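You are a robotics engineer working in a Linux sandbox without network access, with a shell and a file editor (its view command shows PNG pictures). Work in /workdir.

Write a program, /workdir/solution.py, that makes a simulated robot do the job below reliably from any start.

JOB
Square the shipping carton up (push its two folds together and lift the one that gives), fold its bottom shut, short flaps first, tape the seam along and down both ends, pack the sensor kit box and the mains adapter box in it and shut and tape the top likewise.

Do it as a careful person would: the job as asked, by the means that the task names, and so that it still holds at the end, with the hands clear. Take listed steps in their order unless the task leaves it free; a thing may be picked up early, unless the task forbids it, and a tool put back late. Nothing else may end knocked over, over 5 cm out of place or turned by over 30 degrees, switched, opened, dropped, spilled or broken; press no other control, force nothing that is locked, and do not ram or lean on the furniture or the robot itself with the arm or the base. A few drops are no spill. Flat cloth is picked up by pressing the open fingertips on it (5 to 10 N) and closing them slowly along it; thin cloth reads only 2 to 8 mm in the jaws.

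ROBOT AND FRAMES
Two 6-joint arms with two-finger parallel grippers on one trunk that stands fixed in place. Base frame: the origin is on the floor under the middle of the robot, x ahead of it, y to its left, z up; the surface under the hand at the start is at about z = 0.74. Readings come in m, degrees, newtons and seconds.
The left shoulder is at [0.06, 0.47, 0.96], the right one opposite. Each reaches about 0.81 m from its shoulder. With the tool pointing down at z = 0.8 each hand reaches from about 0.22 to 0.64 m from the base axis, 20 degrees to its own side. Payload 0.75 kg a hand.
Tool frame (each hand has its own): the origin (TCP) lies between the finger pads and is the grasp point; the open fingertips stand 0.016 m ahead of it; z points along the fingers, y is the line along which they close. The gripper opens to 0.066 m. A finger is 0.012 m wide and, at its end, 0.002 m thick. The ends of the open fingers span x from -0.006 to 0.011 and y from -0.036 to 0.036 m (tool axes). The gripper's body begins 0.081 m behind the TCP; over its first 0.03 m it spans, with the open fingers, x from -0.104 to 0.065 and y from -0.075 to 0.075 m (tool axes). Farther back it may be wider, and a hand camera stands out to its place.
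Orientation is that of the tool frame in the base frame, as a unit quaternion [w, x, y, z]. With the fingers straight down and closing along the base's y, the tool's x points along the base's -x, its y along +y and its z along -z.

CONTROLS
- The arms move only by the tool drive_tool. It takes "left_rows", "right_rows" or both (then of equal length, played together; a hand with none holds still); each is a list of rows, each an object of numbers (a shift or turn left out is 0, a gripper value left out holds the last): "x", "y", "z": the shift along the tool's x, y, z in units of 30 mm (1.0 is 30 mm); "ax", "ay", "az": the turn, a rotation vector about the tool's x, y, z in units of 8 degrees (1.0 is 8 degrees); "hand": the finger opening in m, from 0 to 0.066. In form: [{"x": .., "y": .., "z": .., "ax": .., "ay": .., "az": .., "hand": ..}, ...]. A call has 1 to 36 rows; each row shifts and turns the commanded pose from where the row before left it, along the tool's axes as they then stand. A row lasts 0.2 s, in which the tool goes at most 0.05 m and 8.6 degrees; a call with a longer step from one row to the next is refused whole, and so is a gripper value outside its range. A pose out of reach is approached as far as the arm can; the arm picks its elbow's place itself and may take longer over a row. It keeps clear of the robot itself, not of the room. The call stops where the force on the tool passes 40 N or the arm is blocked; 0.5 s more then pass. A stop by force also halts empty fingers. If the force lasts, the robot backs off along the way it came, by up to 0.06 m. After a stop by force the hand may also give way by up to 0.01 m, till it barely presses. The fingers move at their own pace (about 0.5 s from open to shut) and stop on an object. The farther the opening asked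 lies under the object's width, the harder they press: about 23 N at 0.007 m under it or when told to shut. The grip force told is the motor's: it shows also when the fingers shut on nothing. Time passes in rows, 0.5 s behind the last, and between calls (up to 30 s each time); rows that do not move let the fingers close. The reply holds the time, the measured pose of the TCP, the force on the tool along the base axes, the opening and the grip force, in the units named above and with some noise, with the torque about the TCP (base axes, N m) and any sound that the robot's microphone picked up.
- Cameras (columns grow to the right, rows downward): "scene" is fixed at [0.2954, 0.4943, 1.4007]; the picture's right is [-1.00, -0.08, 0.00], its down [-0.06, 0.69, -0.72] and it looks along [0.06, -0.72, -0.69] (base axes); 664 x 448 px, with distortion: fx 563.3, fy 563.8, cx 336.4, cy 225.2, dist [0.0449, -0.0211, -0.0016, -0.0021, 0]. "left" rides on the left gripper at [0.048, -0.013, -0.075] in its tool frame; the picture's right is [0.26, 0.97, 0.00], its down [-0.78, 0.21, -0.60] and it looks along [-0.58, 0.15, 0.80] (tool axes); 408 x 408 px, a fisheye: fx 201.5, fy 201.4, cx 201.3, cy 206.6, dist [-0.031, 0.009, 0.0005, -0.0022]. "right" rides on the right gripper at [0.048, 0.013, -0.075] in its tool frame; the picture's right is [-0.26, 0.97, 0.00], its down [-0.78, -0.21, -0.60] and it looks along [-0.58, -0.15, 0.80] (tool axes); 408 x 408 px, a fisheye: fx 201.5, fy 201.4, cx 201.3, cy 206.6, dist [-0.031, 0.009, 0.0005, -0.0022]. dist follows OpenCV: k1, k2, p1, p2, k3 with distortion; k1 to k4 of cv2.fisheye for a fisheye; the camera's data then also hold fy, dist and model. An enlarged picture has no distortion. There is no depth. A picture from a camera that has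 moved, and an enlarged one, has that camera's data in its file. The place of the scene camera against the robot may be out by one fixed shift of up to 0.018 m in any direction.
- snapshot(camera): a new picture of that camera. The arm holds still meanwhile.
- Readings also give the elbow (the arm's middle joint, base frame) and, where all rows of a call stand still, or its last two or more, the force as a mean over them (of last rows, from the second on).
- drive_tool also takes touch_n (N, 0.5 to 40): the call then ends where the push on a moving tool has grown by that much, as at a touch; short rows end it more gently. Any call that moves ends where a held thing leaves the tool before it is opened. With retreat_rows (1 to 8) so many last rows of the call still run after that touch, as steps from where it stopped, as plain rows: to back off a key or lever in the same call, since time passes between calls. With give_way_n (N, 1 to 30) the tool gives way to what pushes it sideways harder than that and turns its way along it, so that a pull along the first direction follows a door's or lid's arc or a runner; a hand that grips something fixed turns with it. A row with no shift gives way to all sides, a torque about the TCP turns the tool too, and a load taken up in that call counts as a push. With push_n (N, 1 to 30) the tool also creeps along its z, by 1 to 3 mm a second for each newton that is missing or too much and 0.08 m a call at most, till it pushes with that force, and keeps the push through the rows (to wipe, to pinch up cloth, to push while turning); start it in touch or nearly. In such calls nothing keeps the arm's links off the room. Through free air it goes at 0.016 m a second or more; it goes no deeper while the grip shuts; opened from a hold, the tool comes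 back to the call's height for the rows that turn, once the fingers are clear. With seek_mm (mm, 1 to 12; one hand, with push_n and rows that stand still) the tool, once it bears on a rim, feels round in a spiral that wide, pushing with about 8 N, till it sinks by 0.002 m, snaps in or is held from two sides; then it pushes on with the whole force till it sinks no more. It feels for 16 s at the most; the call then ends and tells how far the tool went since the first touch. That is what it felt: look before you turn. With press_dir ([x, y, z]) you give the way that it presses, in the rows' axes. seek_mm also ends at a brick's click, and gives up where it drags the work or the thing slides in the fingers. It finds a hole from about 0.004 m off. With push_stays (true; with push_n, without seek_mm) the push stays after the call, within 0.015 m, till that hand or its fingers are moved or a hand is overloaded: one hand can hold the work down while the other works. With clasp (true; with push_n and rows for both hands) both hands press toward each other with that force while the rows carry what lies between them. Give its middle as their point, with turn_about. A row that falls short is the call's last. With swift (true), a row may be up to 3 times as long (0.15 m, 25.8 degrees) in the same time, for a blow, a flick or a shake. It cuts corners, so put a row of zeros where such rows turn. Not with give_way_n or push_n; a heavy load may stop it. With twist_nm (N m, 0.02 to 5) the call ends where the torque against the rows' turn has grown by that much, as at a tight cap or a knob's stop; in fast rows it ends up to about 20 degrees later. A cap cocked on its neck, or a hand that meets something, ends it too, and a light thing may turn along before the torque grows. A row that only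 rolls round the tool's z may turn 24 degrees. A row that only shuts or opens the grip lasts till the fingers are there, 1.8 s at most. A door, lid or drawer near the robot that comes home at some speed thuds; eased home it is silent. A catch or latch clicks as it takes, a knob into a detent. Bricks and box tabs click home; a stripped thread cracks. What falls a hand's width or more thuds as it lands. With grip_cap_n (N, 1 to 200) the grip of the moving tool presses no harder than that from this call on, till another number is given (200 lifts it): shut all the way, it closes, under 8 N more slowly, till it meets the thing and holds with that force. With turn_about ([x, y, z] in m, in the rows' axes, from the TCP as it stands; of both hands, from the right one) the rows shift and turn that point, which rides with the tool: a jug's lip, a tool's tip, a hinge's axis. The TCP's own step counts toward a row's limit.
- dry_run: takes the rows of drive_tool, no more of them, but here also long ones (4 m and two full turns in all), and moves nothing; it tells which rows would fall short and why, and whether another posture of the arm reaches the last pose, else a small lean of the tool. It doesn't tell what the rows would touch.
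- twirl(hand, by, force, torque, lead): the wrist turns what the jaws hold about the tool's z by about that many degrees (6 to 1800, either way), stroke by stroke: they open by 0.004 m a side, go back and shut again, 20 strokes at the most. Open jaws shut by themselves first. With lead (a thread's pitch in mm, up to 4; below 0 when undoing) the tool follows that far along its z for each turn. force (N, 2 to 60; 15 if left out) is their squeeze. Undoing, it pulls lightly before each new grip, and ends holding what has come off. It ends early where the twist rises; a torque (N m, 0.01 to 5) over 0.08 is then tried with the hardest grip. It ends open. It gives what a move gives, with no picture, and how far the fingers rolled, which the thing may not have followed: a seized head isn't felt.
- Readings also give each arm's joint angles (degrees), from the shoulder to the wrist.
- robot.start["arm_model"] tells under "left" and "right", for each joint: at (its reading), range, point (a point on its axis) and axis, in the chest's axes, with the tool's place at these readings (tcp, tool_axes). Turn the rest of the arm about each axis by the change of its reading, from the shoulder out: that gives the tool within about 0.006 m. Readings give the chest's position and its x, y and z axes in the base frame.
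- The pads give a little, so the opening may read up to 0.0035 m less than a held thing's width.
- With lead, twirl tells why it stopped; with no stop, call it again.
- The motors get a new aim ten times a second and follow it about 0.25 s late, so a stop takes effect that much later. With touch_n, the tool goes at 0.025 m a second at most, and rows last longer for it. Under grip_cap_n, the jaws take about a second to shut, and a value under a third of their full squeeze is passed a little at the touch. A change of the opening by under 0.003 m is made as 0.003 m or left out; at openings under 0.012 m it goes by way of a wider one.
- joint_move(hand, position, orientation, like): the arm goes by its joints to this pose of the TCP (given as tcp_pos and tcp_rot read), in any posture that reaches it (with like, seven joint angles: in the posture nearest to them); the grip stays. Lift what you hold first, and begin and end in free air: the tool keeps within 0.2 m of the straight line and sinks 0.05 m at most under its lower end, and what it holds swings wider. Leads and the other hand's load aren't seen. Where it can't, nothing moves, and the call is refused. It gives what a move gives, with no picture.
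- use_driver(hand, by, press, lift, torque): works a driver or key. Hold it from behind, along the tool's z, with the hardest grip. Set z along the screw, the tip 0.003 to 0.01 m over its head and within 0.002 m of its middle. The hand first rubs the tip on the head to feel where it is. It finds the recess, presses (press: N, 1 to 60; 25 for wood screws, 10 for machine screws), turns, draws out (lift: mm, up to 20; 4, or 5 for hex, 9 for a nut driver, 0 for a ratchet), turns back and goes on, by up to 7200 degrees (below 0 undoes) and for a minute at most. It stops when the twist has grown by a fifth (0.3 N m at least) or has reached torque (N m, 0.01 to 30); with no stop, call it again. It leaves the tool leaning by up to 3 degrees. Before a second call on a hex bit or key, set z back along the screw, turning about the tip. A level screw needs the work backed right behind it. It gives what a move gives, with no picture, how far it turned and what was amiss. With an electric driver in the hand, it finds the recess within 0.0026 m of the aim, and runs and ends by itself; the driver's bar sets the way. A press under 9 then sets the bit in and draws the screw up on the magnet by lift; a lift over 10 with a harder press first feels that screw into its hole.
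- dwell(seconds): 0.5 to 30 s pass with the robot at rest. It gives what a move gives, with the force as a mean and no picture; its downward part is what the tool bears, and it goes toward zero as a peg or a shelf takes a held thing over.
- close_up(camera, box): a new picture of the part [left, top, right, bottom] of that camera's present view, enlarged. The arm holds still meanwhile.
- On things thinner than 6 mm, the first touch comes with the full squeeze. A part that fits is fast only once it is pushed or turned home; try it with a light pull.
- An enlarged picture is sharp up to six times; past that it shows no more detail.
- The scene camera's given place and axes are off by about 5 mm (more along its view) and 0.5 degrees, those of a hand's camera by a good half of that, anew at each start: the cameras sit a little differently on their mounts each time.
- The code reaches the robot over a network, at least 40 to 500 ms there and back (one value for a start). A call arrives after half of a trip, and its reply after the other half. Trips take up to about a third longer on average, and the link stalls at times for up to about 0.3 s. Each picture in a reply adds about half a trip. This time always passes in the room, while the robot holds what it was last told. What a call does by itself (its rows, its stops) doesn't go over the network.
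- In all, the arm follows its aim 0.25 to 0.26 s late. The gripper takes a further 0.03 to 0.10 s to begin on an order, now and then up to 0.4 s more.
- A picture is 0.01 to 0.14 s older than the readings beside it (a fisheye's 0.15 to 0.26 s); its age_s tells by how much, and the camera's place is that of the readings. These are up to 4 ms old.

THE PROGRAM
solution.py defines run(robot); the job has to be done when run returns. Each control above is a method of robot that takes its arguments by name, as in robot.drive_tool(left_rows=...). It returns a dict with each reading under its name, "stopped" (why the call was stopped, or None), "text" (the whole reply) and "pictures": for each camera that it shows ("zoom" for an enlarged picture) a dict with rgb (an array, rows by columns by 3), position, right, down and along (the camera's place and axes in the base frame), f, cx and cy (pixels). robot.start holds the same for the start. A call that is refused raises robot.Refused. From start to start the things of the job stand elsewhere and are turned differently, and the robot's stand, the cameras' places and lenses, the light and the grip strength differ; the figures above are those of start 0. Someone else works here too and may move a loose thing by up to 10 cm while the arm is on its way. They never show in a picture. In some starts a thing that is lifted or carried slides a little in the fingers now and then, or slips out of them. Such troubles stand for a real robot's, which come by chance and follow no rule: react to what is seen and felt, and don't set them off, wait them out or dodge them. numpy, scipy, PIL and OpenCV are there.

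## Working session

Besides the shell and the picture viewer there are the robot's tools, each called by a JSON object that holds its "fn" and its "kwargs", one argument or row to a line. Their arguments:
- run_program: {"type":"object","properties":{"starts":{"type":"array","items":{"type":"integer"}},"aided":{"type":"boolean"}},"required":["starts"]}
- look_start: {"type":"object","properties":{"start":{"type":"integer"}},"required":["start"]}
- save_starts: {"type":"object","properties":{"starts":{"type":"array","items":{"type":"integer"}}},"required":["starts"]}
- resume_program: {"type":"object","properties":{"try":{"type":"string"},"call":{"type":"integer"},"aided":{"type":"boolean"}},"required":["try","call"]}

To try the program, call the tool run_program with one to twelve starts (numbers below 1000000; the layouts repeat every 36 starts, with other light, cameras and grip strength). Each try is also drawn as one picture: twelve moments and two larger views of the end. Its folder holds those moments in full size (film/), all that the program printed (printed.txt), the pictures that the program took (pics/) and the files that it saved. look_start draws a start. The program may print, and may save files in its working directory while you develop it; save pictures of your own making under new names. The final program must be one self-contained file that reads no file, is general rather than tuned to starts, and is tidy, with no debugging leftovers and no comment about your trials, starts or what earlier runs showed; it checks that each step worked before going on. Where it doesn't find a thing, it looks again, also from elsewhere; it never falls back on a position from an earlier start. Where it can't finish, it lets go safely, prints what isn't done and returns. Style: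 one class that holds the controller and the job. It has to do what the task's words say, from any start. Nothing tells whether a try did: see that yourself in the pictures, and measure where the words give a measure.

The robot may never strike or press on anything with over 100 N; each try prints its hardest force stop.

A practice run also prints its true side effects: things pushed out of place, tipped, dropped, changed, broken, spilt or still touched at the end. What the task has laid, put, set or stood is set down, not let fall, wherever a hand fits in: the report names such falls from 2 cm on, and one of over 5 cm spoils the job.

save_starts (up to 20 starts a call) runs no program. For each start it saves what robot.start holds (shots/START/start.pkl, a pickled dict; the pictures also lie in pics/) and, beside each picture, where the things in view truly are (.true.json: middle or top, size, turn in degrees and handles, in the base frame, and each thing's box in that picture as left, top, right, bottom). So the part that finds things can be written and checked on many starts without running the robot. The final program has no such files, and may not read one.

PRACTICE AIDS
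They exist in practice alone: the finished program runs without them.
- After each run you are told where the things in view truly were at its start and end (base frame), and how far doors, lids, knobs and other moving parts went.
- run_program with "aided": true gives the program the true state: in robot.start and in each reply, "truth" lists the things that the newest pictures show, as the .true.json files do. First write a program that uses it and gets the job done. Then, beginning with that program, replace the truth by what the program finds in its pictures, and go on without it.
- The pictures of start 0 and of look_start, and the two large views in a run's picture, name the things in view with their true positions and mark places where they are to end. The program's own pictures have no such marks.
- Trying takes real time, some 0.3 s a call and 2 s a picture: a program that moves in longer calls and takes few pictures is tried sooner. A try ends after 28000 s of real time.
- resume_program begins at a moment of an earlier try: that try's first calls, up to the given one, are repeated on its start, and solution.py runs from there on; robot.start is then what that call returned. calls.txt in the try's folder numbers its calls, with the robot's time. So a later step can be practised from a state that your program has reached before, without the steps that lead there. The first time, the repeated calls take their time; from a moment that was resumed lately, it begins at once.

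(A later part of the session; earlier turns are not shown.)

```bash
cd /workdir && ls && wc -l src/*.py dev/*.py && cat src/a_geom.py
```

```text
dev
pics
runs
shots
solution.py
src
start0
tmp
  103 src/a_geom.py
  259 src/b_arm.py
  254 src/d_job.py
   17 dev/aid.py
    2 dev/fake.py
   66 dev/harness.py
   16 dev/layouts.py
  236 dev/lib.py
   37 dev/offline.py
  990 total
import numpy as np
import cv2
from scipy.spatial.transform import Rotation

X, Y, Z = np.eye(3)
HANDS = ("left", "right")
SIDE = {"left": 1, "right": -1}

# The arm: link lengths (m), joint ranges (degrees) and the fingertips' lead over the TCP.
ELBOW = np.array([0.0596, 0.0, 0.3])
FOREARM, HAND, TIP = 0.3, 0.1998, 0.016
JOINTS = [0, 1, 3, 4, 5, 6]
LOW = np.array([-175.0, -104, 2, -175, -105, -175]) + 2
HIGH = np.array([175.0, 70, 178, 175, 126, 175]) - 2
STIFFNESS = np.array([45.0, 230, 200, 60, 45, 10.5])
LAG = np.array([0.2, 0.55, 0.42, 0.1, 0.2, 0.3])
SAG = np.array([0.0, 0.35, 0.3, 0.3, 0.0, -0.3])
TABLE = 0.74


class Trouble(Exception):
    """A step that could not be done."""


def vec(*values):
    return np.array(values, float)


def unit(v):
    return np.asarray(v, float) / np.linalg.norm(v)


def wrap(degrees, period=360):
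    return (degrees + period / 2) % period - period / 2


def turn(axis, degrees):
    """Rotation matrices about base axis 0, 1 or 2, for one angle or an array of them."""
    a = np.radians(degrees)
    R = np.zeros(np.shape(a) + (3, 3))
    i, j = (axis + 1) % 3, (axis + 2) % 3
    R[..., axis, axis] = 1
    R[..., i, i] = R[..., j, j] = np.cos(a)
    R[..., j, i] = np.sin(a)
    R[..., i, j] = -np.sin(a)
    return R


def rotvec(R):
    return Rotation.from_matrix(R).as_rotvec()


def rotation(v):
    return Rotation.from_rotvec(v).as_matrix()


def heading(degrees):
    return turn(2, degrees)[:, 0]


def bearing(v):
    return float(np.degrees(np.arctan2(v[1], v[0])))


def aim(yaw, pitch, roll=0):
    """Tool axes: pointing along `yaw`, `pitch` below the level; at roll 0 the camera bracket is on top."""
    return turn(2, yaw) @ turn(1, 90 + pitch) @ turn(2, roll)


def tips_at(point, R):
    """The tool pose that puts the fingertips at a point."""
    return np.asarray(point, float) - TIP * R[:, 2], R


def blend(a, b, t):
    return a[0] + (b[0] - a[0]) * t, rotation(rotvec(b[1] @ a[1].T) * t) @ a[1]


def block(centre, size, R=np.eye(3)):
    """A cuboid to keep clear of."""
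    return np.asarray(centre, float), np.asarray(size, float) / 2, R


def gap_to(solid, points):
    centre, half, R = solid
    d = np.abs((points - centre) @ R) - half
    return np.linalg.norm(np.maximum(d, 0), axis=-1) + np.minimum(d.max(axis=-1), 0)


def steps(a, b, shift, degrees, whole=True):
    """How many steps of at most this shift and turn lead from one pose to another."""
    angle = np.degrees(np.arccos(np.clip((np.sum(a[1] * b[1]) - 1) / 2, -1, 1)))
    count = max(np.linalg.norm(b[0] - a[0]) / shift, angle / degrees)
    return max(1, int(np.ceil(count))) if whole else count


def between(poses):
    """The poses with others filled in between them."""
    filled = [poses[0]]
    for a, b in zip(poses, poses[1:]):
        parts = steps(a, b, 0.04, 12)
        filled += [blend(a, b, (k + 1) / parts) for k in range(parts)]
    return filled
```

```bash
cd /workdir && cat src/b_arm.py
```

```text
class Arms:
    def __init__(self, robot):
        self.robot = robot
        self.state = robot.start
        self.shoulder = {h: vec(0.06, 0.47 * SIDE[h], 0.96) for h in HANDS}
        self.command = {h: self.pose(h) for h in HANDS}
        self.target = {h: self.joints(h) for h in HANDS}
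        self.bias = {h: np.zeros(6) for h in HANDS}
        self.trend = {h: np.zeros(6) for h in HANDS}
        self.push = {h: np.zeros(3) for h in HANDS}
        self.load = {h: np.zeros((0, 4)) for h in HANDS}
        self.working_point = {h: TIP * Z for h in HANDS}
        self.solids = {"platform": block((-0.13, 0, 0.63), (0.6, 1.6, 0.4))}
        self.random = np.random.default_rng(0)

    # ---- readings

    def call(self, name, **arguments):
        reply = getattr(self.robot, name)(**arguments)
        if "left_tcp_pos" in reply:
            self.state = reply
        return reply

    def pose(self, hand):
        w, x, y, z = self.state[hand + "_tcp_rot"]
        return np.array(self.state[hand + "_tcp_pos"], float), Rotation.from_quat([x, y, z, w]).as_matrix()

    def tips(self, hand):
        p, R = self.pose(hand)
        return p + TIP * R[:, 2]

    def joints(self, hand):
        return np.array(self.state[hand + "_joint angles"], float)[JOINTS]

    def opening(self, hand):
        return self.state[hand + "_grip_width"]

    def goal(self, hand):
        return self.forward(hand, self.target[hand])

    # ---- kinematics

    def links(self, hand, q):
        """Elbow, wrist, TCP, tool axes and joint axes for one set of joint angles or an array of them."""
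        q = np.asarray(q, float)
        s = -SIDE[hand]
        R1 = turn(2, s * q[..., 0])
        R2 = R1 @ turn(1, q[..., 1])
        R3 = R2 @ turn(1, q[..., 2])
        R4 = R3 @ turn(2, s * q[..., 3])
        R = R4 @ turn(1, q[..., 4]) @ turn(2, s * q[..., 5])
        elbow = self.shoulder[hand] + R2 @ ELBOW
        wrist = elbow + FOREARM * R3[..., 2]
        axes = [s * R1[..., 2], R1[..., 1], R1[..., 1], s * R3[..., 2], R4[..., 1], s * R[..., 2]]
        return elbow, wrist, wrist + HAND * R[..., 2], R, axes

    def forward(self, hand, q):
        return self.links(hand, q)[2:4]

    def yielding(self, hand, q, force):
        """How far the soft joints give (degrees) when the hand's working point presses with a force."""
        elbow, wrist, tcp, R, axes = self.links(hand, q)
        pivots = np.array([self.shoulder[hand]] * 2 + [elbow] + [wrist] * 3)
        return np.degrees(np.cross(axes, tcp + R @ self.working_point[hand] - pivots) @ force / STIFFNESS)

    def inverse(self, hand, pose, bend):
        """Joint angles for a pose with the wrist bent to the side `bend` (+1 or -1); None if out of reach."""
        p, R = pose
        s = -SIDE[hand]
        w = p - HAND * R[:, 2] - self.shoulder[hand]
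        upper, lean = np.linalg.norm(ELBOW), np.arctan2(ELBOW[0], ELBOW[2])
        c = (w @ w - upper ** 2 - FOREARM ** 2) / (2 * upper * FOREARM)
        if abs(c) > 0.975:
            return None
        e = np.arccos(c)
        q2 = np.arctan2(np.hypot(w[0], w[1]), w[2]) - np.arctan2(FOREARM * np.sin(e), upper + FOREARM * c) - lean
        M = (turn(2, bearing(w)) @ turn(1, np.degrees(q2 + e + lean))).T @ R
        q = np.degrees([s * np.arctan2(w[1], w[0]), q2, e + lean,
                        s * np.arctan2(bend * M[1, 2], bend * M[0, 2]),
                        bend * np.arccos(np.clip(M[2, 2], -1, 1)),
                        s * np.arctan2(bend * M[2, 1], -bend * M[2, 0])])
        return q if np.all(q >= LOW) and np.all(q <= HIGH) else None

    def follow(self, hand, poses, bend):
        """Joint angles along a row of close poses; None if the wrist would jump or a pose is out of reach."""
        path = []
        for pose in poses:
            q = self.inverse(hand, pose, bend)
            if q is None or abs(q[4]) < 8 or (path and np.abs(q - path[-1]).max() > 60):
                return None
            path.append(q)

    def posture(self, hand, poses):
        """The wrist bend in which the arm can go through all the poses with most to spare, and that spare."""
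        best = None, -1
        for bend in (1, -1):
            path = self.follow(hand, between(poses), bend)
            if path is not None:
                spare = min((path - LOW).min(), (HIGH - path).min(), np.abs(path[:, 4]).min() - 8)
                if spare > best[1]:
                    best = bend, spare
        return best

    # ---- keeping clear

    def spheres(self, hand, q, width=None):
        """Balls that cover the hand, its load and the arm: centres (..., n, 3) and radii."""
        y = (self.opening(hand) if width is None else width) / 2
        fingers = [(0, s * (y + out), z, r) for s in (-1, 1)
                   for out, z, r in ((0.001, 0.009, 0.007), (0.004, -0.008, 0.011), (0.008, -0.03, 0.017),
                                     (0.012, -0.058, 0.024))]
        body = [(0, -0.056, -0.092, 0.021), (0, 0.056, -0.092, 0.021), (0, 0, -0.1, 0.035),
                (0.047, -0.013 * SIDE[hand], -0.088, 0.02), (-0.08, 0, -0.1, 0.028), (-0.05, 0, -0.125, 0.028),
                (0, 0, -0.15, 0.035)]
        local = np.vstack([fingers, body, self.load[hand]])
        elbow, wrist, tcp, R, _ = self.links(hand, q)
        tool = tcp[..., None, :] + np.einsum("...ij,nj->...ni", R, local[:, :3])
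        arm = [wrist + (elbow - wrist) * t for t in np.linspace(0, 1, 6)]
        arm += [elbow + (self.shoulder[hand] - elbow) * t for t in (0.25, 0.5, 0.75, 1)]
        return np.concatenate([tool, np.stack(arm, -2)], -2), np.r_[local[:, 3], [0.038] * 6, [0.05] * 4]

    def clearance(self, hand, q, ignore=(), width=None, other=True):
        """The least distance of the arm at each set of joint angles from the known things and from the robot."""
        points, radii = self.spheres(hand, q, width)
        gaps = [(points[..., :-2, 2] - TABLE - radii[:-2]).min(-1)]
        gaps += [(gap_to(solid, points) - radii).min(-1) for name, solid in self.solids.items() if name not in ignore]
        pairs = [(points[..., 8:-10, :], radii[8:-10], points[..., -8:, :], radii[-8:] - 0.02)]
        if other:
            mate = HANDS[hand == "left"]
            pairs.append((points, radii, *self.spheres(mate, self.target[mate])))
        for a, ra, b, rb in pairs:
            apart = np.linalg.norm(a[..., :, None, :] - b[..., None, :, :], axis=-1) - ra[:, None] - rb
            gaps.append(apart.min((-1, -2)))
        return np.min(gaps, axis=0)

    def route(self, hand, end):
        """Corners in joint space from where the arm is to `end`, clear of everything known."""
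        start = self.target[hand]
        weight = vec(1.0, 1.0, 0.8, 0.4, 0.5, 0.25)
        ends = self.clearance(hand, np.array([start, end]))

        def free(a, b):
            q = np.linspace(a, b, int(np.abs((b - a) * weight).max() / 1.5) + 2)
            need = 0.03
            for at, gap in zip((start, end), ends):
                need = np.minimum(need, gap - 0.002 + 0.001 * np.linalg.norm((q - at) * weight, axis=1))
            return np.all(self.clearance(hand, q) >= need)

        if free(start, end):
            return [start, end]
        trees = [[(start, None)], [(end, None)]]
        for attempt in range(1500):
            mine, theirs = trees[attempt % 2], trees[1 - attempt % 2]
            base = mine[self.random.integers(len(mine))][0]
            q = base + self.random.normal(0, 12, 6) / weight + vec(0, -6, -3, 0, 0, 0)
            q = np.clip(q, np.maximum(LOW, vec(-40, -70, 20, -175, -105, -175)), HIGH)
            near = min(mine, key=lambda node: np.linalg.norm((node[0] - q) * weight))
            if not free(near[0], q):
                continue
            mine.append((q, near))
            near = min(theirs, key=lambda node: np.linalg.norm((node[0] - q) * weight))
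            if free(q, near[0]):
                halves = []
                for node in (mine[-1], near)[::1 - 2 * (attempt % 2)]:
                    halves.append([])
                    while node:
                        halves[-1].append(node[0])
                        node = node[1]
                corners = halves[0][::-1] + halves[1]
                for _ in range(40):
                    i = self.random.integers(1, len(corners) - 1) if len(corners) > 2 else 0
                    for share in (1, 0.5, 0.2) if i else ():
                        q = corners[i] + share * ((corners[i - 1] + corners[i + 1]) / 2 - corners[i])
                        if free(corners[i - 1], q) and free(q, corners[i + 1]):
                            corners[i:i + 1] = [] if share == 1 else [q]
                            break
                return corners
        raise Trouble(f"no clear way for the {hand} arm")

    # ---- moving

    def play(self, paths, grip=None, push=None, **options):
        """Run joint paths of equal length. `push` gives the force that a hand is to press with by the end."""
        count = len(next(iter(paths.values())))
        poses = {}
        for h, path in paths.items():
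            forces = np.linspace(self.push[h], (push or {}).get(h, self.push[h]), count + 1)[1:]
            aims = []
            for q, force in zip(path, forces):
                self.trend[h] = np.clip(self.trend[h] + (q - self.target[h]) / 0.15, -1, 1)
                self.target[h], self.push[h] = q, force
                aims.append(q + self.bias[h] + LAG * self.trend[h] - SAG + self.yielding(h, q, force))
            poses[h] = [self.command[h]] + list(zip(*self.forward(h, np.clip(aims, LOW - 1.5, HIGH + 1.5))))
        rows = {h: [] for h in paths}
        for i in range(count):
            parts = max(steps(poses[h][i], poses[h][i + 1], 0.048, 8.4) for h in paths)
            for h in paths:
                for k in range(parts):
                    (p0, R0), (p, R) = (blend(poses[h][i], poses[h][i + 1], t / parts) for t in (k, k + 1))
                    step = np.r_[R0.T @ (p - p0) / 0.03, np.degrees(rotvec(R0.T @ R)) / 8]
                    rows[h].append(dict(zip(("x", "y", "z", "ax", "ay", "az"), step.tolist())))
        for h in paths:
            self.command[h] = poses[h][-1]
            if grip and h in grip:
                rows[h][0]["hand"] = float(grip[h])
        for first in range(0, len(rows[h]), 36):
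            reply = self.call("drive_tool", **{h + "_rows": rows[h][first:first + 36] for h in rows}, **options)
            if reply["stopped"] or "out of reach" in reply["text"]:
                for h in paths:
                    self.command[h], self.target[h] = self.pose(h), self.joints(h)
                    self.bias[h], self.push[h] = np.zeros(6), np.zeros(3)
                raise Trouble(f"the arm stopped: {reply['stopped'] or 'out of reach'}")

    def go(self, pace=0.025, grip=None, push=None, **ways):
        """Move each named hand in straight lines through a pose or a list of poses, `pace` m a row."""
        ways = {h: [self.goal(h)] + ([way] if isinstance(way, tuple) else list(way)) for h, way in ways.items()}
        poses = {h: [way[0]] for h, way in ways.items()}
        for i in range(max(map(len, ways.values())) - 1):
            legs = {h: (way[min(i, len(way) - 1)], way[min(i + 1, len(way) - 1)]) for h, way in ways.items()}
            parts = max(steps(*leg, pace, min(7, 400 * pace)) for leg in legs.values())
            for h, leg in legs.items():
                poses[h] += [blend(*leg, (k + 1) / parts) for k in range(parts)]
        paths = {h: self.follow(h, poses[h][1:], np.sign(self.target[h][4])) for h in ways}
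        if any(path is None for path in paths.values()):
            raise Trouble("a move lies out of reach")
        self.play(paths, grip, push)

    def travel(self, hand, pose, bend=None, grip=None):
        """Take a hand through free air to a pose, changing the arm's posture if need be."""
        options = [q for b in ((bend,) if bend else (1, -1)) if (q := self.inverse(hand, pose, b)) is not None]
        if not options:
            raise Trouble(f"the {hand} hand can't reach")
        self.swing(hand, min(options, key=lambda q: np.abs(q - self.target[hand]).sum()), grip)

    def swing(self, hand, end, grip=None):
        corners, path = self.route(hand, end), []
        for a, b in zip(corners, corners[1:]):
            fine = list(zip(*self.forward(hand, np.linspace(a, b, 21))))
            parts = max(20 * max(steps(p, q, 0.04, 7.5, whole=False) for p, q in zip(fine, fine[1:])),
                        np.abs(b - a).max() / 8)
            path += list(np.linspace(a, b, int(parts) + 2)[1:])
        self.bias[hand] = np.zeros(6)
        self.play({hand: path}, None if grip is None else {hand: grip}, {hand: np.zeros(3)})

    def settle(self, *hands, within=0.002):
        """Take out what the soft joints lag behind their aim, in free air."""
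        for _ in range(4):
            off = [h for h in hands if np.linalg.norm(self.pose(h)[0] - self.goal(h)[0]) > within]
            if not off:
                break
            for h in off:
                short = self.target[h] - self.joints(h)
                self.bias[h] = np.clip(self.bias[h] + 0.7 * short, -2, 2)
                self.trend[h] = np.clip(self.trend[h] + short / 0.2, -1, 1)
            self.play({h: [self.target[h]] * 2 for h in off})

    def grip(self, **widths):
        self.call("drive_tool", **{h + "_rows": [{"hand": float(w)}] for h, w in widths.items()})
```

```bash
cd /workdir && cat src/d_job.py
```

```text
# The carton: half the distances between its hinges, their heights over the walls' middle, and a flap's depth.
LONG, WIDE, LOW_HINGE, HIGH_HINGE, FLAP, BOARD = 0.106, 0.0715, 0.0465, 0.0505, 0.075, 0.0035
# The tape gun, from the middle of its handle: x towards the roller, z along the roller's axle.
GRASP, ROLLER, ROLLER_RADIUS = vec(0.038, 0, -0.003), vec(0.234, -0.033, 0), 0.0125
GUN_TOOL = aim(0, 51, 180)
GUN_BALLS = np.array([(-0.045, 0, 0, 0.022), (-0.005, 0, 0, 0.022), (0.123, 0.025, 0, 0.062),
                      (0.19, -0.02, 0, 0.033), (0.228, -0.028, 0, 0.028)])


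BOXES = {"sensor kit box": vec(0.11, 0.054, 0.04), "mains adapter box": vec(0.082, 0.05, 0.04)}


class Job(Arms):
    def spot(self, along=0.0, across=0.0, up=0.0):
        """A point of the carton: along its seam to the left, across it to the near side, and up from its middle."""
        return self.carton[0] + self.carton[1] @ vec(along, across, up)

    def on_flap(self, out, angle, radius, off=0.0):
        """A point over the upper flap on the wall that faces `out`, folded in by `angle`, and the way to push it."""
        long = abs(out @ self.carton[1][:, 1]) > 0.7
        hinge = self.spot(up=HIGH_HINGE if long else LOW_HINGE) + out * (WIDE if long else LONG)
        a = np.radians(angle)
        face = out * np.cos(a) + Z * np.sin(a)
        return hinge + (Z * np.cos(a) - out * np.sin(a)) * radius + face * off, -face

    def place_carton(self, centre, yaw, height=FLAP):
        self.carton = np.asarray(centre, float), turn(2, yaw)
        top = centre[2] + HIGH_HINGE + height
        self.solids["carton"] = block((*centre[:2], (top + TABLE) / 2), (0.218, 0.155, top - TABLE), self.carton[1])

    def approach(self, ways, grip=None):
        """Bring hands to the first poses of their ways, in postures that reach the rest."""
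        for h, way in ways.items():
            bend = self.posture(h, way)[0]
            if bend is None:
                raise Trouble(f"the {h} hand can't reach")
            self.travel(h, way[0], bend, grip)
        self.settle(*ways)

    def shift(self, pace=0.025, grip=None, **moves):
        """Move hands by vectors, ending any push."""
        self.go(pace, grip, {h: np.zeros(3) for h in moves},
                **{h: (self.goal(h)[0] + move, self.goal(h)[1]) for h, move in moves.items()})

    def fold_long_flaps(self):
        t, w = self.carton[1].T[:2]
        out = {"left": -w, "right": w}
        tool = {"left": aim(bearing(-t) - 30, 45), "right": aim(bearing(-w) + 10, 60)}
        angles = (0, 20, 40, 60, 80, 93)
        ways = {}
        for h in HANDS:
            stages = [(0, 0.035)] + [(a, 0.007) for a in angles]
            ways[h] = [tips_at(self.on_flap(out[h], a, 0.056, off)[0] + t * (0.025 + SIDE[h] * 0.012 * a / 90), tool[h])
                       for a, off in stages]
        self.approach(ways, grip=0)
        for k, a in enumerate(angles):
            self.go(0.01, push={h: 5 * self.on_flap(out[h], a, 0)[1] for h in HANDS},
                    **{h: ways[h][k + 1] for h in HANDS})
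        self.note("long flaps down")
        self.go(0.012, push={h: np.zeros(3) for h in HANDS},
                **{h: [ways[h][-3], (ways[h][-4][0] + out[h] * 0.03 + Z * 0.05, tool[h])] for h in HANDS})

    def take_gun(self):
        handle, G = self.find_gun()
        for skew in (0, 3, -3, 6, -6, 9, -9):
            tool = turn(2, skew) @ G @ GUN_TOOL
            way = [(handle + G @ GRASP + Z * up, tool) for up in (0.07, 0, 0.1)]
            if self.posture("right", way)[1] > 1.5:
                break
        self.approach({"right": way}, grip=0.06)
        self.go(0.012, right=way[1])
        self.settle("right")
        self.grip(right=0)
        self.gun_home = way[1]
        self.gun_in_hand = -GUN_TOOL.T @ GRASP, GUN_TOOL.T
        p, R = self.gun_in_hand
        self.load["right"] = np.c_[p + GUN_BALLS[:, :3] @ R.T, GUN_BALLS[:, 3]]
        self.working_point["right"] = p + R @ ROLLER
        del self.solids["gun"]
        self.go(0.01, right=way[2])

    def roller_at(self, along, up, lean, across=0.0):
        """The right hand's pose with the roller's axle at a place over the seam and the handle leaning ahead."""
        t, w = self.carton[1].T[:2]
        G = rotation(w * np.radians(lean)) @ np.column_stack([-Z, -t, w])
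        tool = G @ self.gun_in_hand[1].T
        return self.spot(along, across, up) - tool @ self.working_point["right"], tool

    def return_gun(self):
        p, R = self.gun_home
        self.approach({"right": [(p + Z * 0.07, R), (p, R)]})
        self.go(0.008, right=(p + Z * 0.002, R), push={"right": -3 * Z})
        self.grip(right=0.06)
        self.load["right"], self.working_point["right"] = np.zeros((0, 4)), TIP * Z
        self.shift(0.012, right=Z * 0.08)

    def clasp_way(self, end, yaw, rolls, tool_roll, contact, pitches):
        """Both hands' poses and pushes for clasping the short walls and rolling the carton over to a new place."""
        start, first = self.carton[0], bearing(self.carton[1][:, 0])
        place = lambda centre, yaw, roll: centre + turn(2, yaw) @ turn(0, roll) @ contact
        a, b = place(start, first, rolls[0]), place(end, yaw, rolls[1])
        middle = vec(*(a + b)[:2] / 2, 0.915)
        stages = [(a, first, 0, 0.035), (a, first, 0, 0), (a + Z * 0.04, first, 0, 0)]
        stages += [(middle, (first + yaw) / 2, share, 0) for share in np.linspace(0, 1, 9)]
        stages += [(b + Z * 0.04, yaw, 1, 0), (b, yaw, 1, 0), (b, yaw, 1, 0.035)]
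        ways, pushes = {h: [] for h in HANDS}, []
        for point, heads, share, off in stages:
            C = turn(2, heads) @ turn(0, rolls[0] + (rolls[1] - rolls[0]) * share)
            pitch = pitches[0] + (pitches[1] - pitches[0]) * (1 - np.cos(np.pi * share)) / 2
            for h in HANDS:
                tool = C @ aim(90 + 90 * SIDE[h], pitch, tool_roll)
                ways[h].append(tips_at(point + C[:, 0] * SIDE[h] * (LONG + 0.002 + off), tool))
            pushes.append({h: -8 * SIDE[h] * C[:, 0] * (off == 0) for h in HANDS})
        return ways, pushes

    def clasp(self, ways, pushes, grip):
        self.approach(ways, grip)
        for k, push in enumerate(pushes[1:], 1):
            self.go(0.01 if k in (1, len(pushes) - 2) else 0.015, push=push, **{h: ways[h][k] for h in HANDS})

    def carry(self, end, yaw):
        """Move the carton between two fingertips."""
        start, first = self.carton[0], bearing(self.carton[1][:, 0])
        end = vec(*end[:2], start[2])
        stages = [(0, 0, 0.035), (0, 0, 0)] + [(share, 0.018, 0) for share in np.linspace(0, 1, 4)]
        stages += [(1, 0, 0), (1, 0, 0.035)]
        frames = [(start + (end - start) * share + Z * (0.015 + up), turn(2, first + (yaw - first) * share), off)
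                  for share, up, off in stages]
        ways = {}
        for h in HANDS:
            options = [[tips_at(p + C[:, 0] * SIDE[h] * (LONG + 0.002 + off), C @ aim(90 + 90 * SIDE[h], pitch, roll))
                        for p, C, off in frames] for pitch in (15, 25, 35, 45) for roll in (90, -90)]
            ways[h] = max(options, key=lambda way: self.posture(h, way)[1])
        self.clasp(ways, [{h: -4 * SIDE[h] * C[:, 0] * (off == 0) for h in HANDS} for p, C, off in frames], 0)
        self.place_carton(end, yaw)

    def best_way(self, options, ignore=(), width=None):
        """Of (hand, poses, merit) options, the one that the arm goes through most freely, with its wrist bend."""
        best = None, 0
        for hand, way, merit in options:
            for bend in (1, -1):
                path = self.follow(hand, between(way), bend)
                if path is not None:
                    spare = min((path - LOW).min(), (HIGH - path).min(), np.abs(path[:, 4]).min() - 8)
                    gap = self.clearance(hand, path, ignore, width, other=False).min()
                    score = min(spare, 12, 1000 * gap) * merit
                    if score > best[1]:
                        best = (hand, way, bend), score
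        return best[0]

    def grips_on(self, name, hands=HANDS):
        centre, yaw = self.boxes[name]
        tools = [(aim(yaw + back, pitch, roll), 1 + pitch / 45) for back in (0, 180) for pitch in (90, 76, 62, 48)
                 for roll in (0, 180)]
        return [(h, [(centre + Z * up - R[:, 2] * off, R) for up, off in ((0.012, 0.06), (0.012, 0), (0.07, 0))], merit)
                for h in hands for R, merit in tools]

    def pick(self, name, options):
        hand, way, bend = self.best_way(options, [name], 0.066)
        self.travel(hand, way[0], bend, 0.066)
        self.settle(hand)
        self.go(0.012, **{hand: way[1]})
        self.settle(hand)
        self.grip(**{hand: 0.03})
        centre, yaw = self.boxes[name]
        p, R = way[1]
        held = R.T @ (centre - p), R.T @ turn(2, yaw)
        self.load[hand] = np.array([(*(held[0] + held[1][:, 0] * a), 0.032) for a in (-0.03, 0, 0.03)])
        del self.solids[name]
        self.go(0.012, **{hand: way[2]})
        return hand, held

    def release(self, hand):
        self.grip(**{hand: 0.066})
        self.load[hand] = np.zeros((0, 4))

    def park(self, name, spot):
        hand, (offset, axes) = self.pick(name, self.grips_on(name))
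        ways = {yaw: [(spot + Z * up - R @ offset, R) for up in (0.06, 0.002, 0.06)]
                for yaw in range(0, 360, 30) for R in [turn(2, yaw) @ axes.T]}
        load, self.load[hand] = self.load[hand], np.zeros((0, 4))
        _, way, bend = self.best_way([(hand, way, 1) for way in ways.values()])
        self.load[hand] = load
        self.travel(hand, way[0], bend)
        self.settle(hand)
        self.go(0.008, **{hand: way[1]})
        self.note("parked")
        self.release(hand)
        self.shift(0.015, **{hand: Z * 0.07})
        self.place_box(name, spot, bearing((way[0][1] @ axes)[:, 0]))

    def place_box(self, name, centre, yaw):
        self.boxes[name] = np.asarray(centre, float), yaw
        self.solids[name] = block(centre, BOXES[name], turn(2, yaw))

    def drag_nearer(self, name):
        """Draw a box that is too far to grip towards the robot, with a fingertip on its lid."""
        centre, yaw = self.boxes[name]
        options = []
        for h in HANDS:
            along = heading(yaw) * np.sign(heading(yaw) @ (self.shoulder[h] - centre))
            point = centre + along * 0.02 + Z * 0.02
            for swing in (-25, 0, 25):
                for pitch in (47, 55):
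                    for roll in (90, -90):
                        R = aim(bearing(point - self.shoulder[h]) + swing, pitch, roll)
                        options.append((h, [tips_at(point + vec(-back, 0, up), R)
                                            for back, up in ((0, 0.04), (0, 0), (0.09, 0), (0.09, 0.05))], 1))
        hand, way, bend = self.best_way(options, [name], 0)
        self.travel(hand, way[0], bend, 0)
        self.settle(hand)
        self.go(0.008, push={hand: -5 * Z}, **{hand: way[1]})
        self.go(0.008, **{hand: way[2]})
        self.go(0.012, push={hand: np.zeros(3)}, **{hand: way[3]})

    def flap_way(self, hand, stages, along):
        """Fingertip poses at the long flap that a hand looks after, for (angle, distance off its outer face) stages."""
        t, w = self.carton[1].T[:2]
        tool = aim(bearing(-SIDE[hand] * t), 52)
        return [tips_at(self.on_flap(SIDE[hand] * w, angle, 0.056, off)[0] + t * SIDE[hand] * along, tool)
                for angle, off in stages]

    def splay_long_flaps(self):
        """Bend the long flaps outwards, so that a hand fits into the carton."""
        w = self.carton[1][:, 1]
        angles = (0, -25, -50, -72)
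        ways = {h: self.flap_way(h, [(0, -0.028)] + [(a, -0.008) for a in angles] + [(-25, -0.03)], 0.02) for h in HANDS}
        for way in ways.values():
            way.insert(0, (way[0][0] + Z * 0.05, way[0][1]))
            way.append((way[-1][0] + Z * 0.06, way[0][1]))
        self.approach(ways, grip=0)
        self.go(0.012, **{h: ways[h][1] for h in HANDS})
        for k, a in enumerate(angles, 2):
            self.go(0.01, push={h: -3 * self.on_flap(SIDE[h] * w, a, 0)[1] for h in HANDS}, **{h: ways[h][k] for h in HANDS})
        self.note("splayed")
        self.go(0.012, push={h: np.zeros(3) for h in HANDS}, **{h: ways[h][-2:] for h in HANDS})

    def pack(self, name, stages):
        """Take a box from the deck and set it down through (along, height of its middle, lean) stages."""
        centre, yaw = self.boxes[name]
        options = [("left", [(centre + Z * up, aim(yaw + back, 83)) for up in (0.07, 0.015, 0.08)], 1) for back in (0, 180)]
        _, (offset, axes) = self.pick(name, options)
        t, w = self.carton[1].T[:2]
        way = []
        for along, height, lean in stages:
            R = rotation(w * np.radians(lean)) @ aim(bearing(-w), 83)
            way.append((vec(*self.spot(along)[:2], height) - R @ offset, R))
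        self.approach({"left": way})
        self.call("snapshot", camera="left")
        for pose in way[1:]:
            self.go(0.008, left=pose)
            self.note("lower")
        self.release("left")
        self.go(0.01, left=way[-2::-1])
```

```bash
cd /workdir && cat dev/harness.py dev/aid.py dev/offline.py; cat tmp/s52.py
```

```text
# dev-only helpers, exec'd after the src files
import pickle,glob,os,sys,time
np.set_printoptions(precision=4,suppress=True,linewidth=220)
class DevMixin:
    def dev_init(s,src=None):
        s._truth={}; s._log=[]; s._marks={}; s._note(s.robot.start)
        if src:
            f=glob.glob(f'/workdir/runs/{src}*/marks.pkl')
            if f:
                M=pickle.load(open(f[0],'rb')); t=min(M,key=lambda k:abs(k-s.robot.start['time_s']))
                print('restored',M[t]['_name'],t,s.robot.start['time_s']); s.__dict__.update(pickle.loads(M[t]['d'])); s._marks={k:v for k,v in M.items() if k<=t}
            else:
                L=pickle.load(open(glob.glob(f'/workdir/runs/{src}*/cmd.pkl')[0],'rb'))
                s.command=dict(L[max(k for k in L if k<=s.robot.start['time_s']+0.05)]); s._n=0
            C=[l.split() for l in open(glob.glob(f'/workdir/runs/{src}*/calls.txt')[0]) if l[0].isdigit()]
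            s._n=max(int(l[0]) for l in C if float(l[1])<=s.robot.start['time_s']+0.05)
    _n=0
    def _note(s,r):
        for t in r.get('truth',[]) or []: s._truth[t['name']]=t
    def call(s,name,**k):
        s._n+=1
        r=super().call(name,**k); s._note(r)
        if name=='drive_tool':
            for h in HANDS:
                q=s.inverse(h,s.command[h],np.sign(s.target[h][4]))
                if q is not None: s._log.append((h,q,s.joints(h),r[h+'_force'],r[h+'_wrist_torque']))
        ex=[l for l in r['text'].split('\n') if l and not l.startswith(('time_s','left_','right_','chest','left joints allow','right joints allow','stops so far')) and name not in ('close_up','snapshot','dry_run')]
        if ex: print(f'  !![{s._n}]',' / '.join(ex)[:400])
        return r
    def mark(s,name):
        d={k:v for k,v in s.__dict__.items() if k not in('robot','state','_marks','_log')}; d['_w']={h:s.opening(h) for h in HANDS}
        s._marks[s.state['time_s']]={'_name':name,'d':pickle.dumps(d)}
        pickle.dump(s._marks,open('marks.pkl','wb')); pickle.dump(s._log,open('log.pkl','wb')); print(f'== MARK {name} call {s._n} t={s.state["time_s"]}')
    def show(s,tag='',hs=HANDS):
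        for h in ([hs] if isinstance(hs,str) else hs):
            p,R=s.pose(h); pc,Rc=s.goal(h)
            print(f"[{s._n}] {tag} {h[0]} tip={s.tips(h).round(3)} dp={((p-pc)*1000).round()} dR={np.degrees(rotvec(R@Rc.T)).round()} F={np.round(s.state[h+'_force'])} w={s.opening(h)} q={s.joints(h).round()}")
    def T(s,k): return s._truth['shipping carton '+k] if 'shipping carton '+k in s._truth else s._truth[k]
    def tbox(s):
        W={k:vec(*s.T(k+' wall')['centre']) for k in('left','right')}
        return (W['left']+W['right'])/2,bearing(W['right']-W['left'])
    def fl(s,tag='',snap=True):
        if snap: s.call('snapshot',camera='scene')
        g=lambda k:s._truth.get('shipping carton '+k,{}).get('now',-99)
        c,y=s.tbox()
        print(f"[{s._n}] {tag} wall {g('left wall'):.0f} bot L{g('left bottom flap'):.0f} R{g('right bottom flap'):.0f} F{g('front bottom flap'):.0f} B{g('back bottom flap'):.0f} top L{g('left top flap'):.0f} R{g('right top flap'):.0f} F{g('front top flap'):.0f} B{g('back top flap'):.0f} c={c.round(3)} yaw={y:.0f} tilt={s._truth['shipping carton']['tilt']}")
    def zoom(s,P,half=70,cam='scene'):
        sys.path.insert(0,'/workdir/dev'); import lib
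        if cam!='scene' or not hasattr(s,'_scene'):
            c=s.call('snapshot',camera=cam)['pictures'][cam]
            if cam=='scene': s._scene=c
        else: c=s._scene
        H,W=c['rgb'].shape[:2]; u=lib.project(c,np.array(P))[0]; hx=half*W/H
        u=np.clip(u,[hx,half],[W-1-hx,H-1-half])
        return s.call('close_up',camera=cam,box=[int(b) for b in (u[0]-hx,u[1]-half,u[0]+hx,u[1]+half)])['pictures']['zoom']
    def gaps(s,hand,pose,solids,bend=None,width=None,skip=(0,4)):
        q=s.inverse(hand,pose,bend or np.sign(s.target[hand][4]))
        if q is None: return 'unreachable'
        P,r=s.spheres(hand,q,width); out=[]
        for k,sol in solids.items():
            g=gap_to(sol,P)-r; g[list(skip)]=9
            if g.min()<0.012: out.append(f'{k}:{g.argmin()}:{g.min()*1000:.0f}')
        return ' '.join(out)
def flap_block(c,n,half,length,phi):
    a=np.radians(phi); along=Z*np.cos(a)-n*np.sin(a); face=n*np.cos(a)+Z*np.sin(a)
    return block(c+n*half+along*0.0375,(0.075,length,0.0035),np.c_[along,np.cross(face,along),face])
class Aid:
    def note(s,tag): s.fl(tag); s.show(tag)
    def see_carton(s,height=FLAP):
        s.call('snapshot',camera='scene'); c,y=s.tbox()
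        if 'OFFLINE' in globals() and hasattr(s,'carton'): c,y=s.carton[0],bearing(s.carton[1][:,0])-180
        s.place_carton(c,y+180,height)
    def find_gun(s):
        g=s._truth.get('red tape gun') or {'centre':[0.526,-0.412,0.769],'size':[0.307,0.125,0.058],'yaw':-12,'handles':[[0.4312,-0.4094,0.769]]}; s._truth['red tape gun']=g; G=turn(2,g['yaw']); H=vec(*g['handles'][0])
        s.solids['gun']=block(g['centre'],g['size'],G); return H,G
    def true_roller(s):
        s.call('snapshot',camera='scene'); g=s.T('red tape gun'); H=vec(*g['handles'][0]); p,R=s.pose('right'); G=R@s.gun_in_hand[1]
        a=G@unit((0.0933,0.0172,0)); b=unit(vec(*g['centre'])-H); G2=rotation(np.cross(a,b))@G
        r=H+G2@ROLLER; nom=p+R@s.working_point['right']
        print('   roller true',((r-s.carton[0])@s.carton[1]*1000).round(),'read',((nom-s.carton[0])@s.carton[1]*1000).round(),'drot',np.degrees(np.cross(a,b)@G).round(1),'yaw',g['yaw'],'tilt',g['tilt'],'F',np.round(vec(*s.state['right_force'])@s.carton[1]),'w',s.opening('right'))
        return r,G2
    def see_box(s,name):
        s.call('snapshot',camera='scene'); b=s._truth[name]; s.__dict__.setdefault('boxes',{}); s.place_box(name,b['centre'],b['yaw']); print('  box',name,b['centre'],b['yaw'],b['tilt'])
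# dry check of solution.py with a perfectly tracking stand-in: offline.py RUN MARK  |  offline.py start N
import sys,glob,pickle,os,numpy as np
from scipy.spatial.transform import Rotation
os.makedirs('/tmp/off',exist_ok=True); os.chdir('/tmp/off')
G={'__name__':'sol'}; exec(open('/workdir/solution.py').read(),G)
Arms=G.get('Arms') or G['Packer']; HANDS=G['HANDS']
S0=pickle.load(open('/workdir/shots/0/start.pkl','rb'))
class Fake:
    Refused=RuntimeError
    def __init__(s):
        s.start=S0; s.a=Arms.__new__(Arms); s.a.shoulder={h:np.array([0.06,0.47*G['SIDE'][h],0.96]) for h in HANDS}
        if sys.argv[1]=='start':
            sys.path.insert(0,'/workdir/dev'); import layouts
            st=pickle.load(open(f'/workdir/shots/{sys.argv[2]}/start.pkl','rb')); s.t=0; s.truth=list(layouts.things(int(sys.argv[2])).values())
            s.q={h:np.array(st[h+'_joint angles'])[[0,1,3,4,5,6]] for h in HANDS}; s.cmd={h:s.a.forward(h,s.q[h]) for h in HANDS}; s.w={h:0.066 for h in HANDS}
        else:
            M=pickle.load(open(glob.glob(f'/workdir/runs/{sys.argv[1]}*/marks.pkl')[0],'rb')); s.t=[k for k in M if M[k]['_name']==sys.argv[2]][-1]
            d=pickle.loads(M[s.t]['d']); s.q=dict(d['target']); s.cmd=dict(d['command']); s.truth=list(d['_truth'].values()); s.w=d.get('_w',{h:0.0 for h in HANDS})
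        s.start=s.reply()
    def reply(s):
        r={'time_s':s.t,'stopped':None,'text':'','truth':s.truth,'pictures':{**S0['pictures'],'zoom':S0['pictures']['scene']}}
        for h in HANDS:
            p,R=s.cmd[h]; x,y,z,w=Rotation.from_matrix(R).as_quat()
            r.update({h+'_tcp_pos':list(p),h+'_tcp_rot':[w,x,y,z],h+'_force':[0,0,0],h+'_wrist_torque':[0,0,0],h+'_grip_width':s.w[h],h+'_gripper_force':0,h+'_joint angles':list(np.insert(s.q[h],2,0))})
        return r
    def drive_tool(s,**k):
        for h in HANDS:
            for row in k.get(h+'_rows',[]):
                p,R=s.cmd[h]; g=lambda *n:np.array([row.get(i,0) for i in n])
                assert np.linalg.norm(g('x','y','z'))*0.03<=0.05 and np.linalg.norm(g('ax','ay','az'))*8<=8.6
                s.cmd[h]=p+R@g('x','y','z')*0.03,R@Rotation.from_rotvec(np.radians(g('ax','ay','az')*8)).as_matrix(); s.w[h]=row.get('hand',s.w[h])
                o=[q for b in(1,-1) if (q:=s.a.inverse(h,s.cmd[h],b)) is not None]
                if o: s.q[h]=min(o,key=lambda q:np.abs(q-s.q[h]).sum())
        s.t+=0.5+0.2*max(len(k.get(h+'_rows',[])) for h in HANDS); return s.reply()
    def __getattr__(s,n): return lambda **k:s.reply()
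G['OFFLINE']=True
G['run'](Fake())
for f in ('src/a_geom','src/b_arm','src/d_job','dev/harness','dev/aid'): exec(open(f'/workdir/{f}.py').read())
class D(Aid,DevMixin,Job): pass
def run(robot):
    d=D(robot); d.dev_init('051'); K,A=BOXES
    d.solids['load']=block((0.66,0.4,0.8),(0.2,0.22,0.12))
    d.drag_nearer(K); d.see_box(K)
    if 'OFFLINE' in globals(): d.place_box(K,(0.56,0.12,0.76),150); d.place_box(A,(0.1,0.08,0.853),0)
    d.park(K,vec(0.09,-0.01,0.853))
    if 'OFFLINE' not in globals(): d.see_box(K)
    d.mark('parked')
    d.see_carton(); d.place_carton(d.carton[0],90+wrap(bearing(d.carton[1][:,0])-90,180))
    d.splay_long_flaps(); d.fl(); d.mark('splayed')
    d.travel('right',tips_at(vec(0.3,-0.35,1.0),aim(0,90)))
    d.see_carton(); d.place_carton(d.carton[0],90+wrap(bearing(d.carton[1][:,0])-90,180))
    d.pack(A,[(-0.03,0.96,18),(-0.035,0.82,18),(-0.052,0.785,18)]); d.see_box(A); d.mark('A')
    d.pack(K,[(-0.015,0.96,14),(0.0,0.87,5),(0.015,0.82,0),(0.015,0.787,0),(0.0,0.784,0),(0.0,0.768,0)]); d.see_box(K); d.see_box(A); d.mark('K'); d.zoom(d.spot(),90)
```

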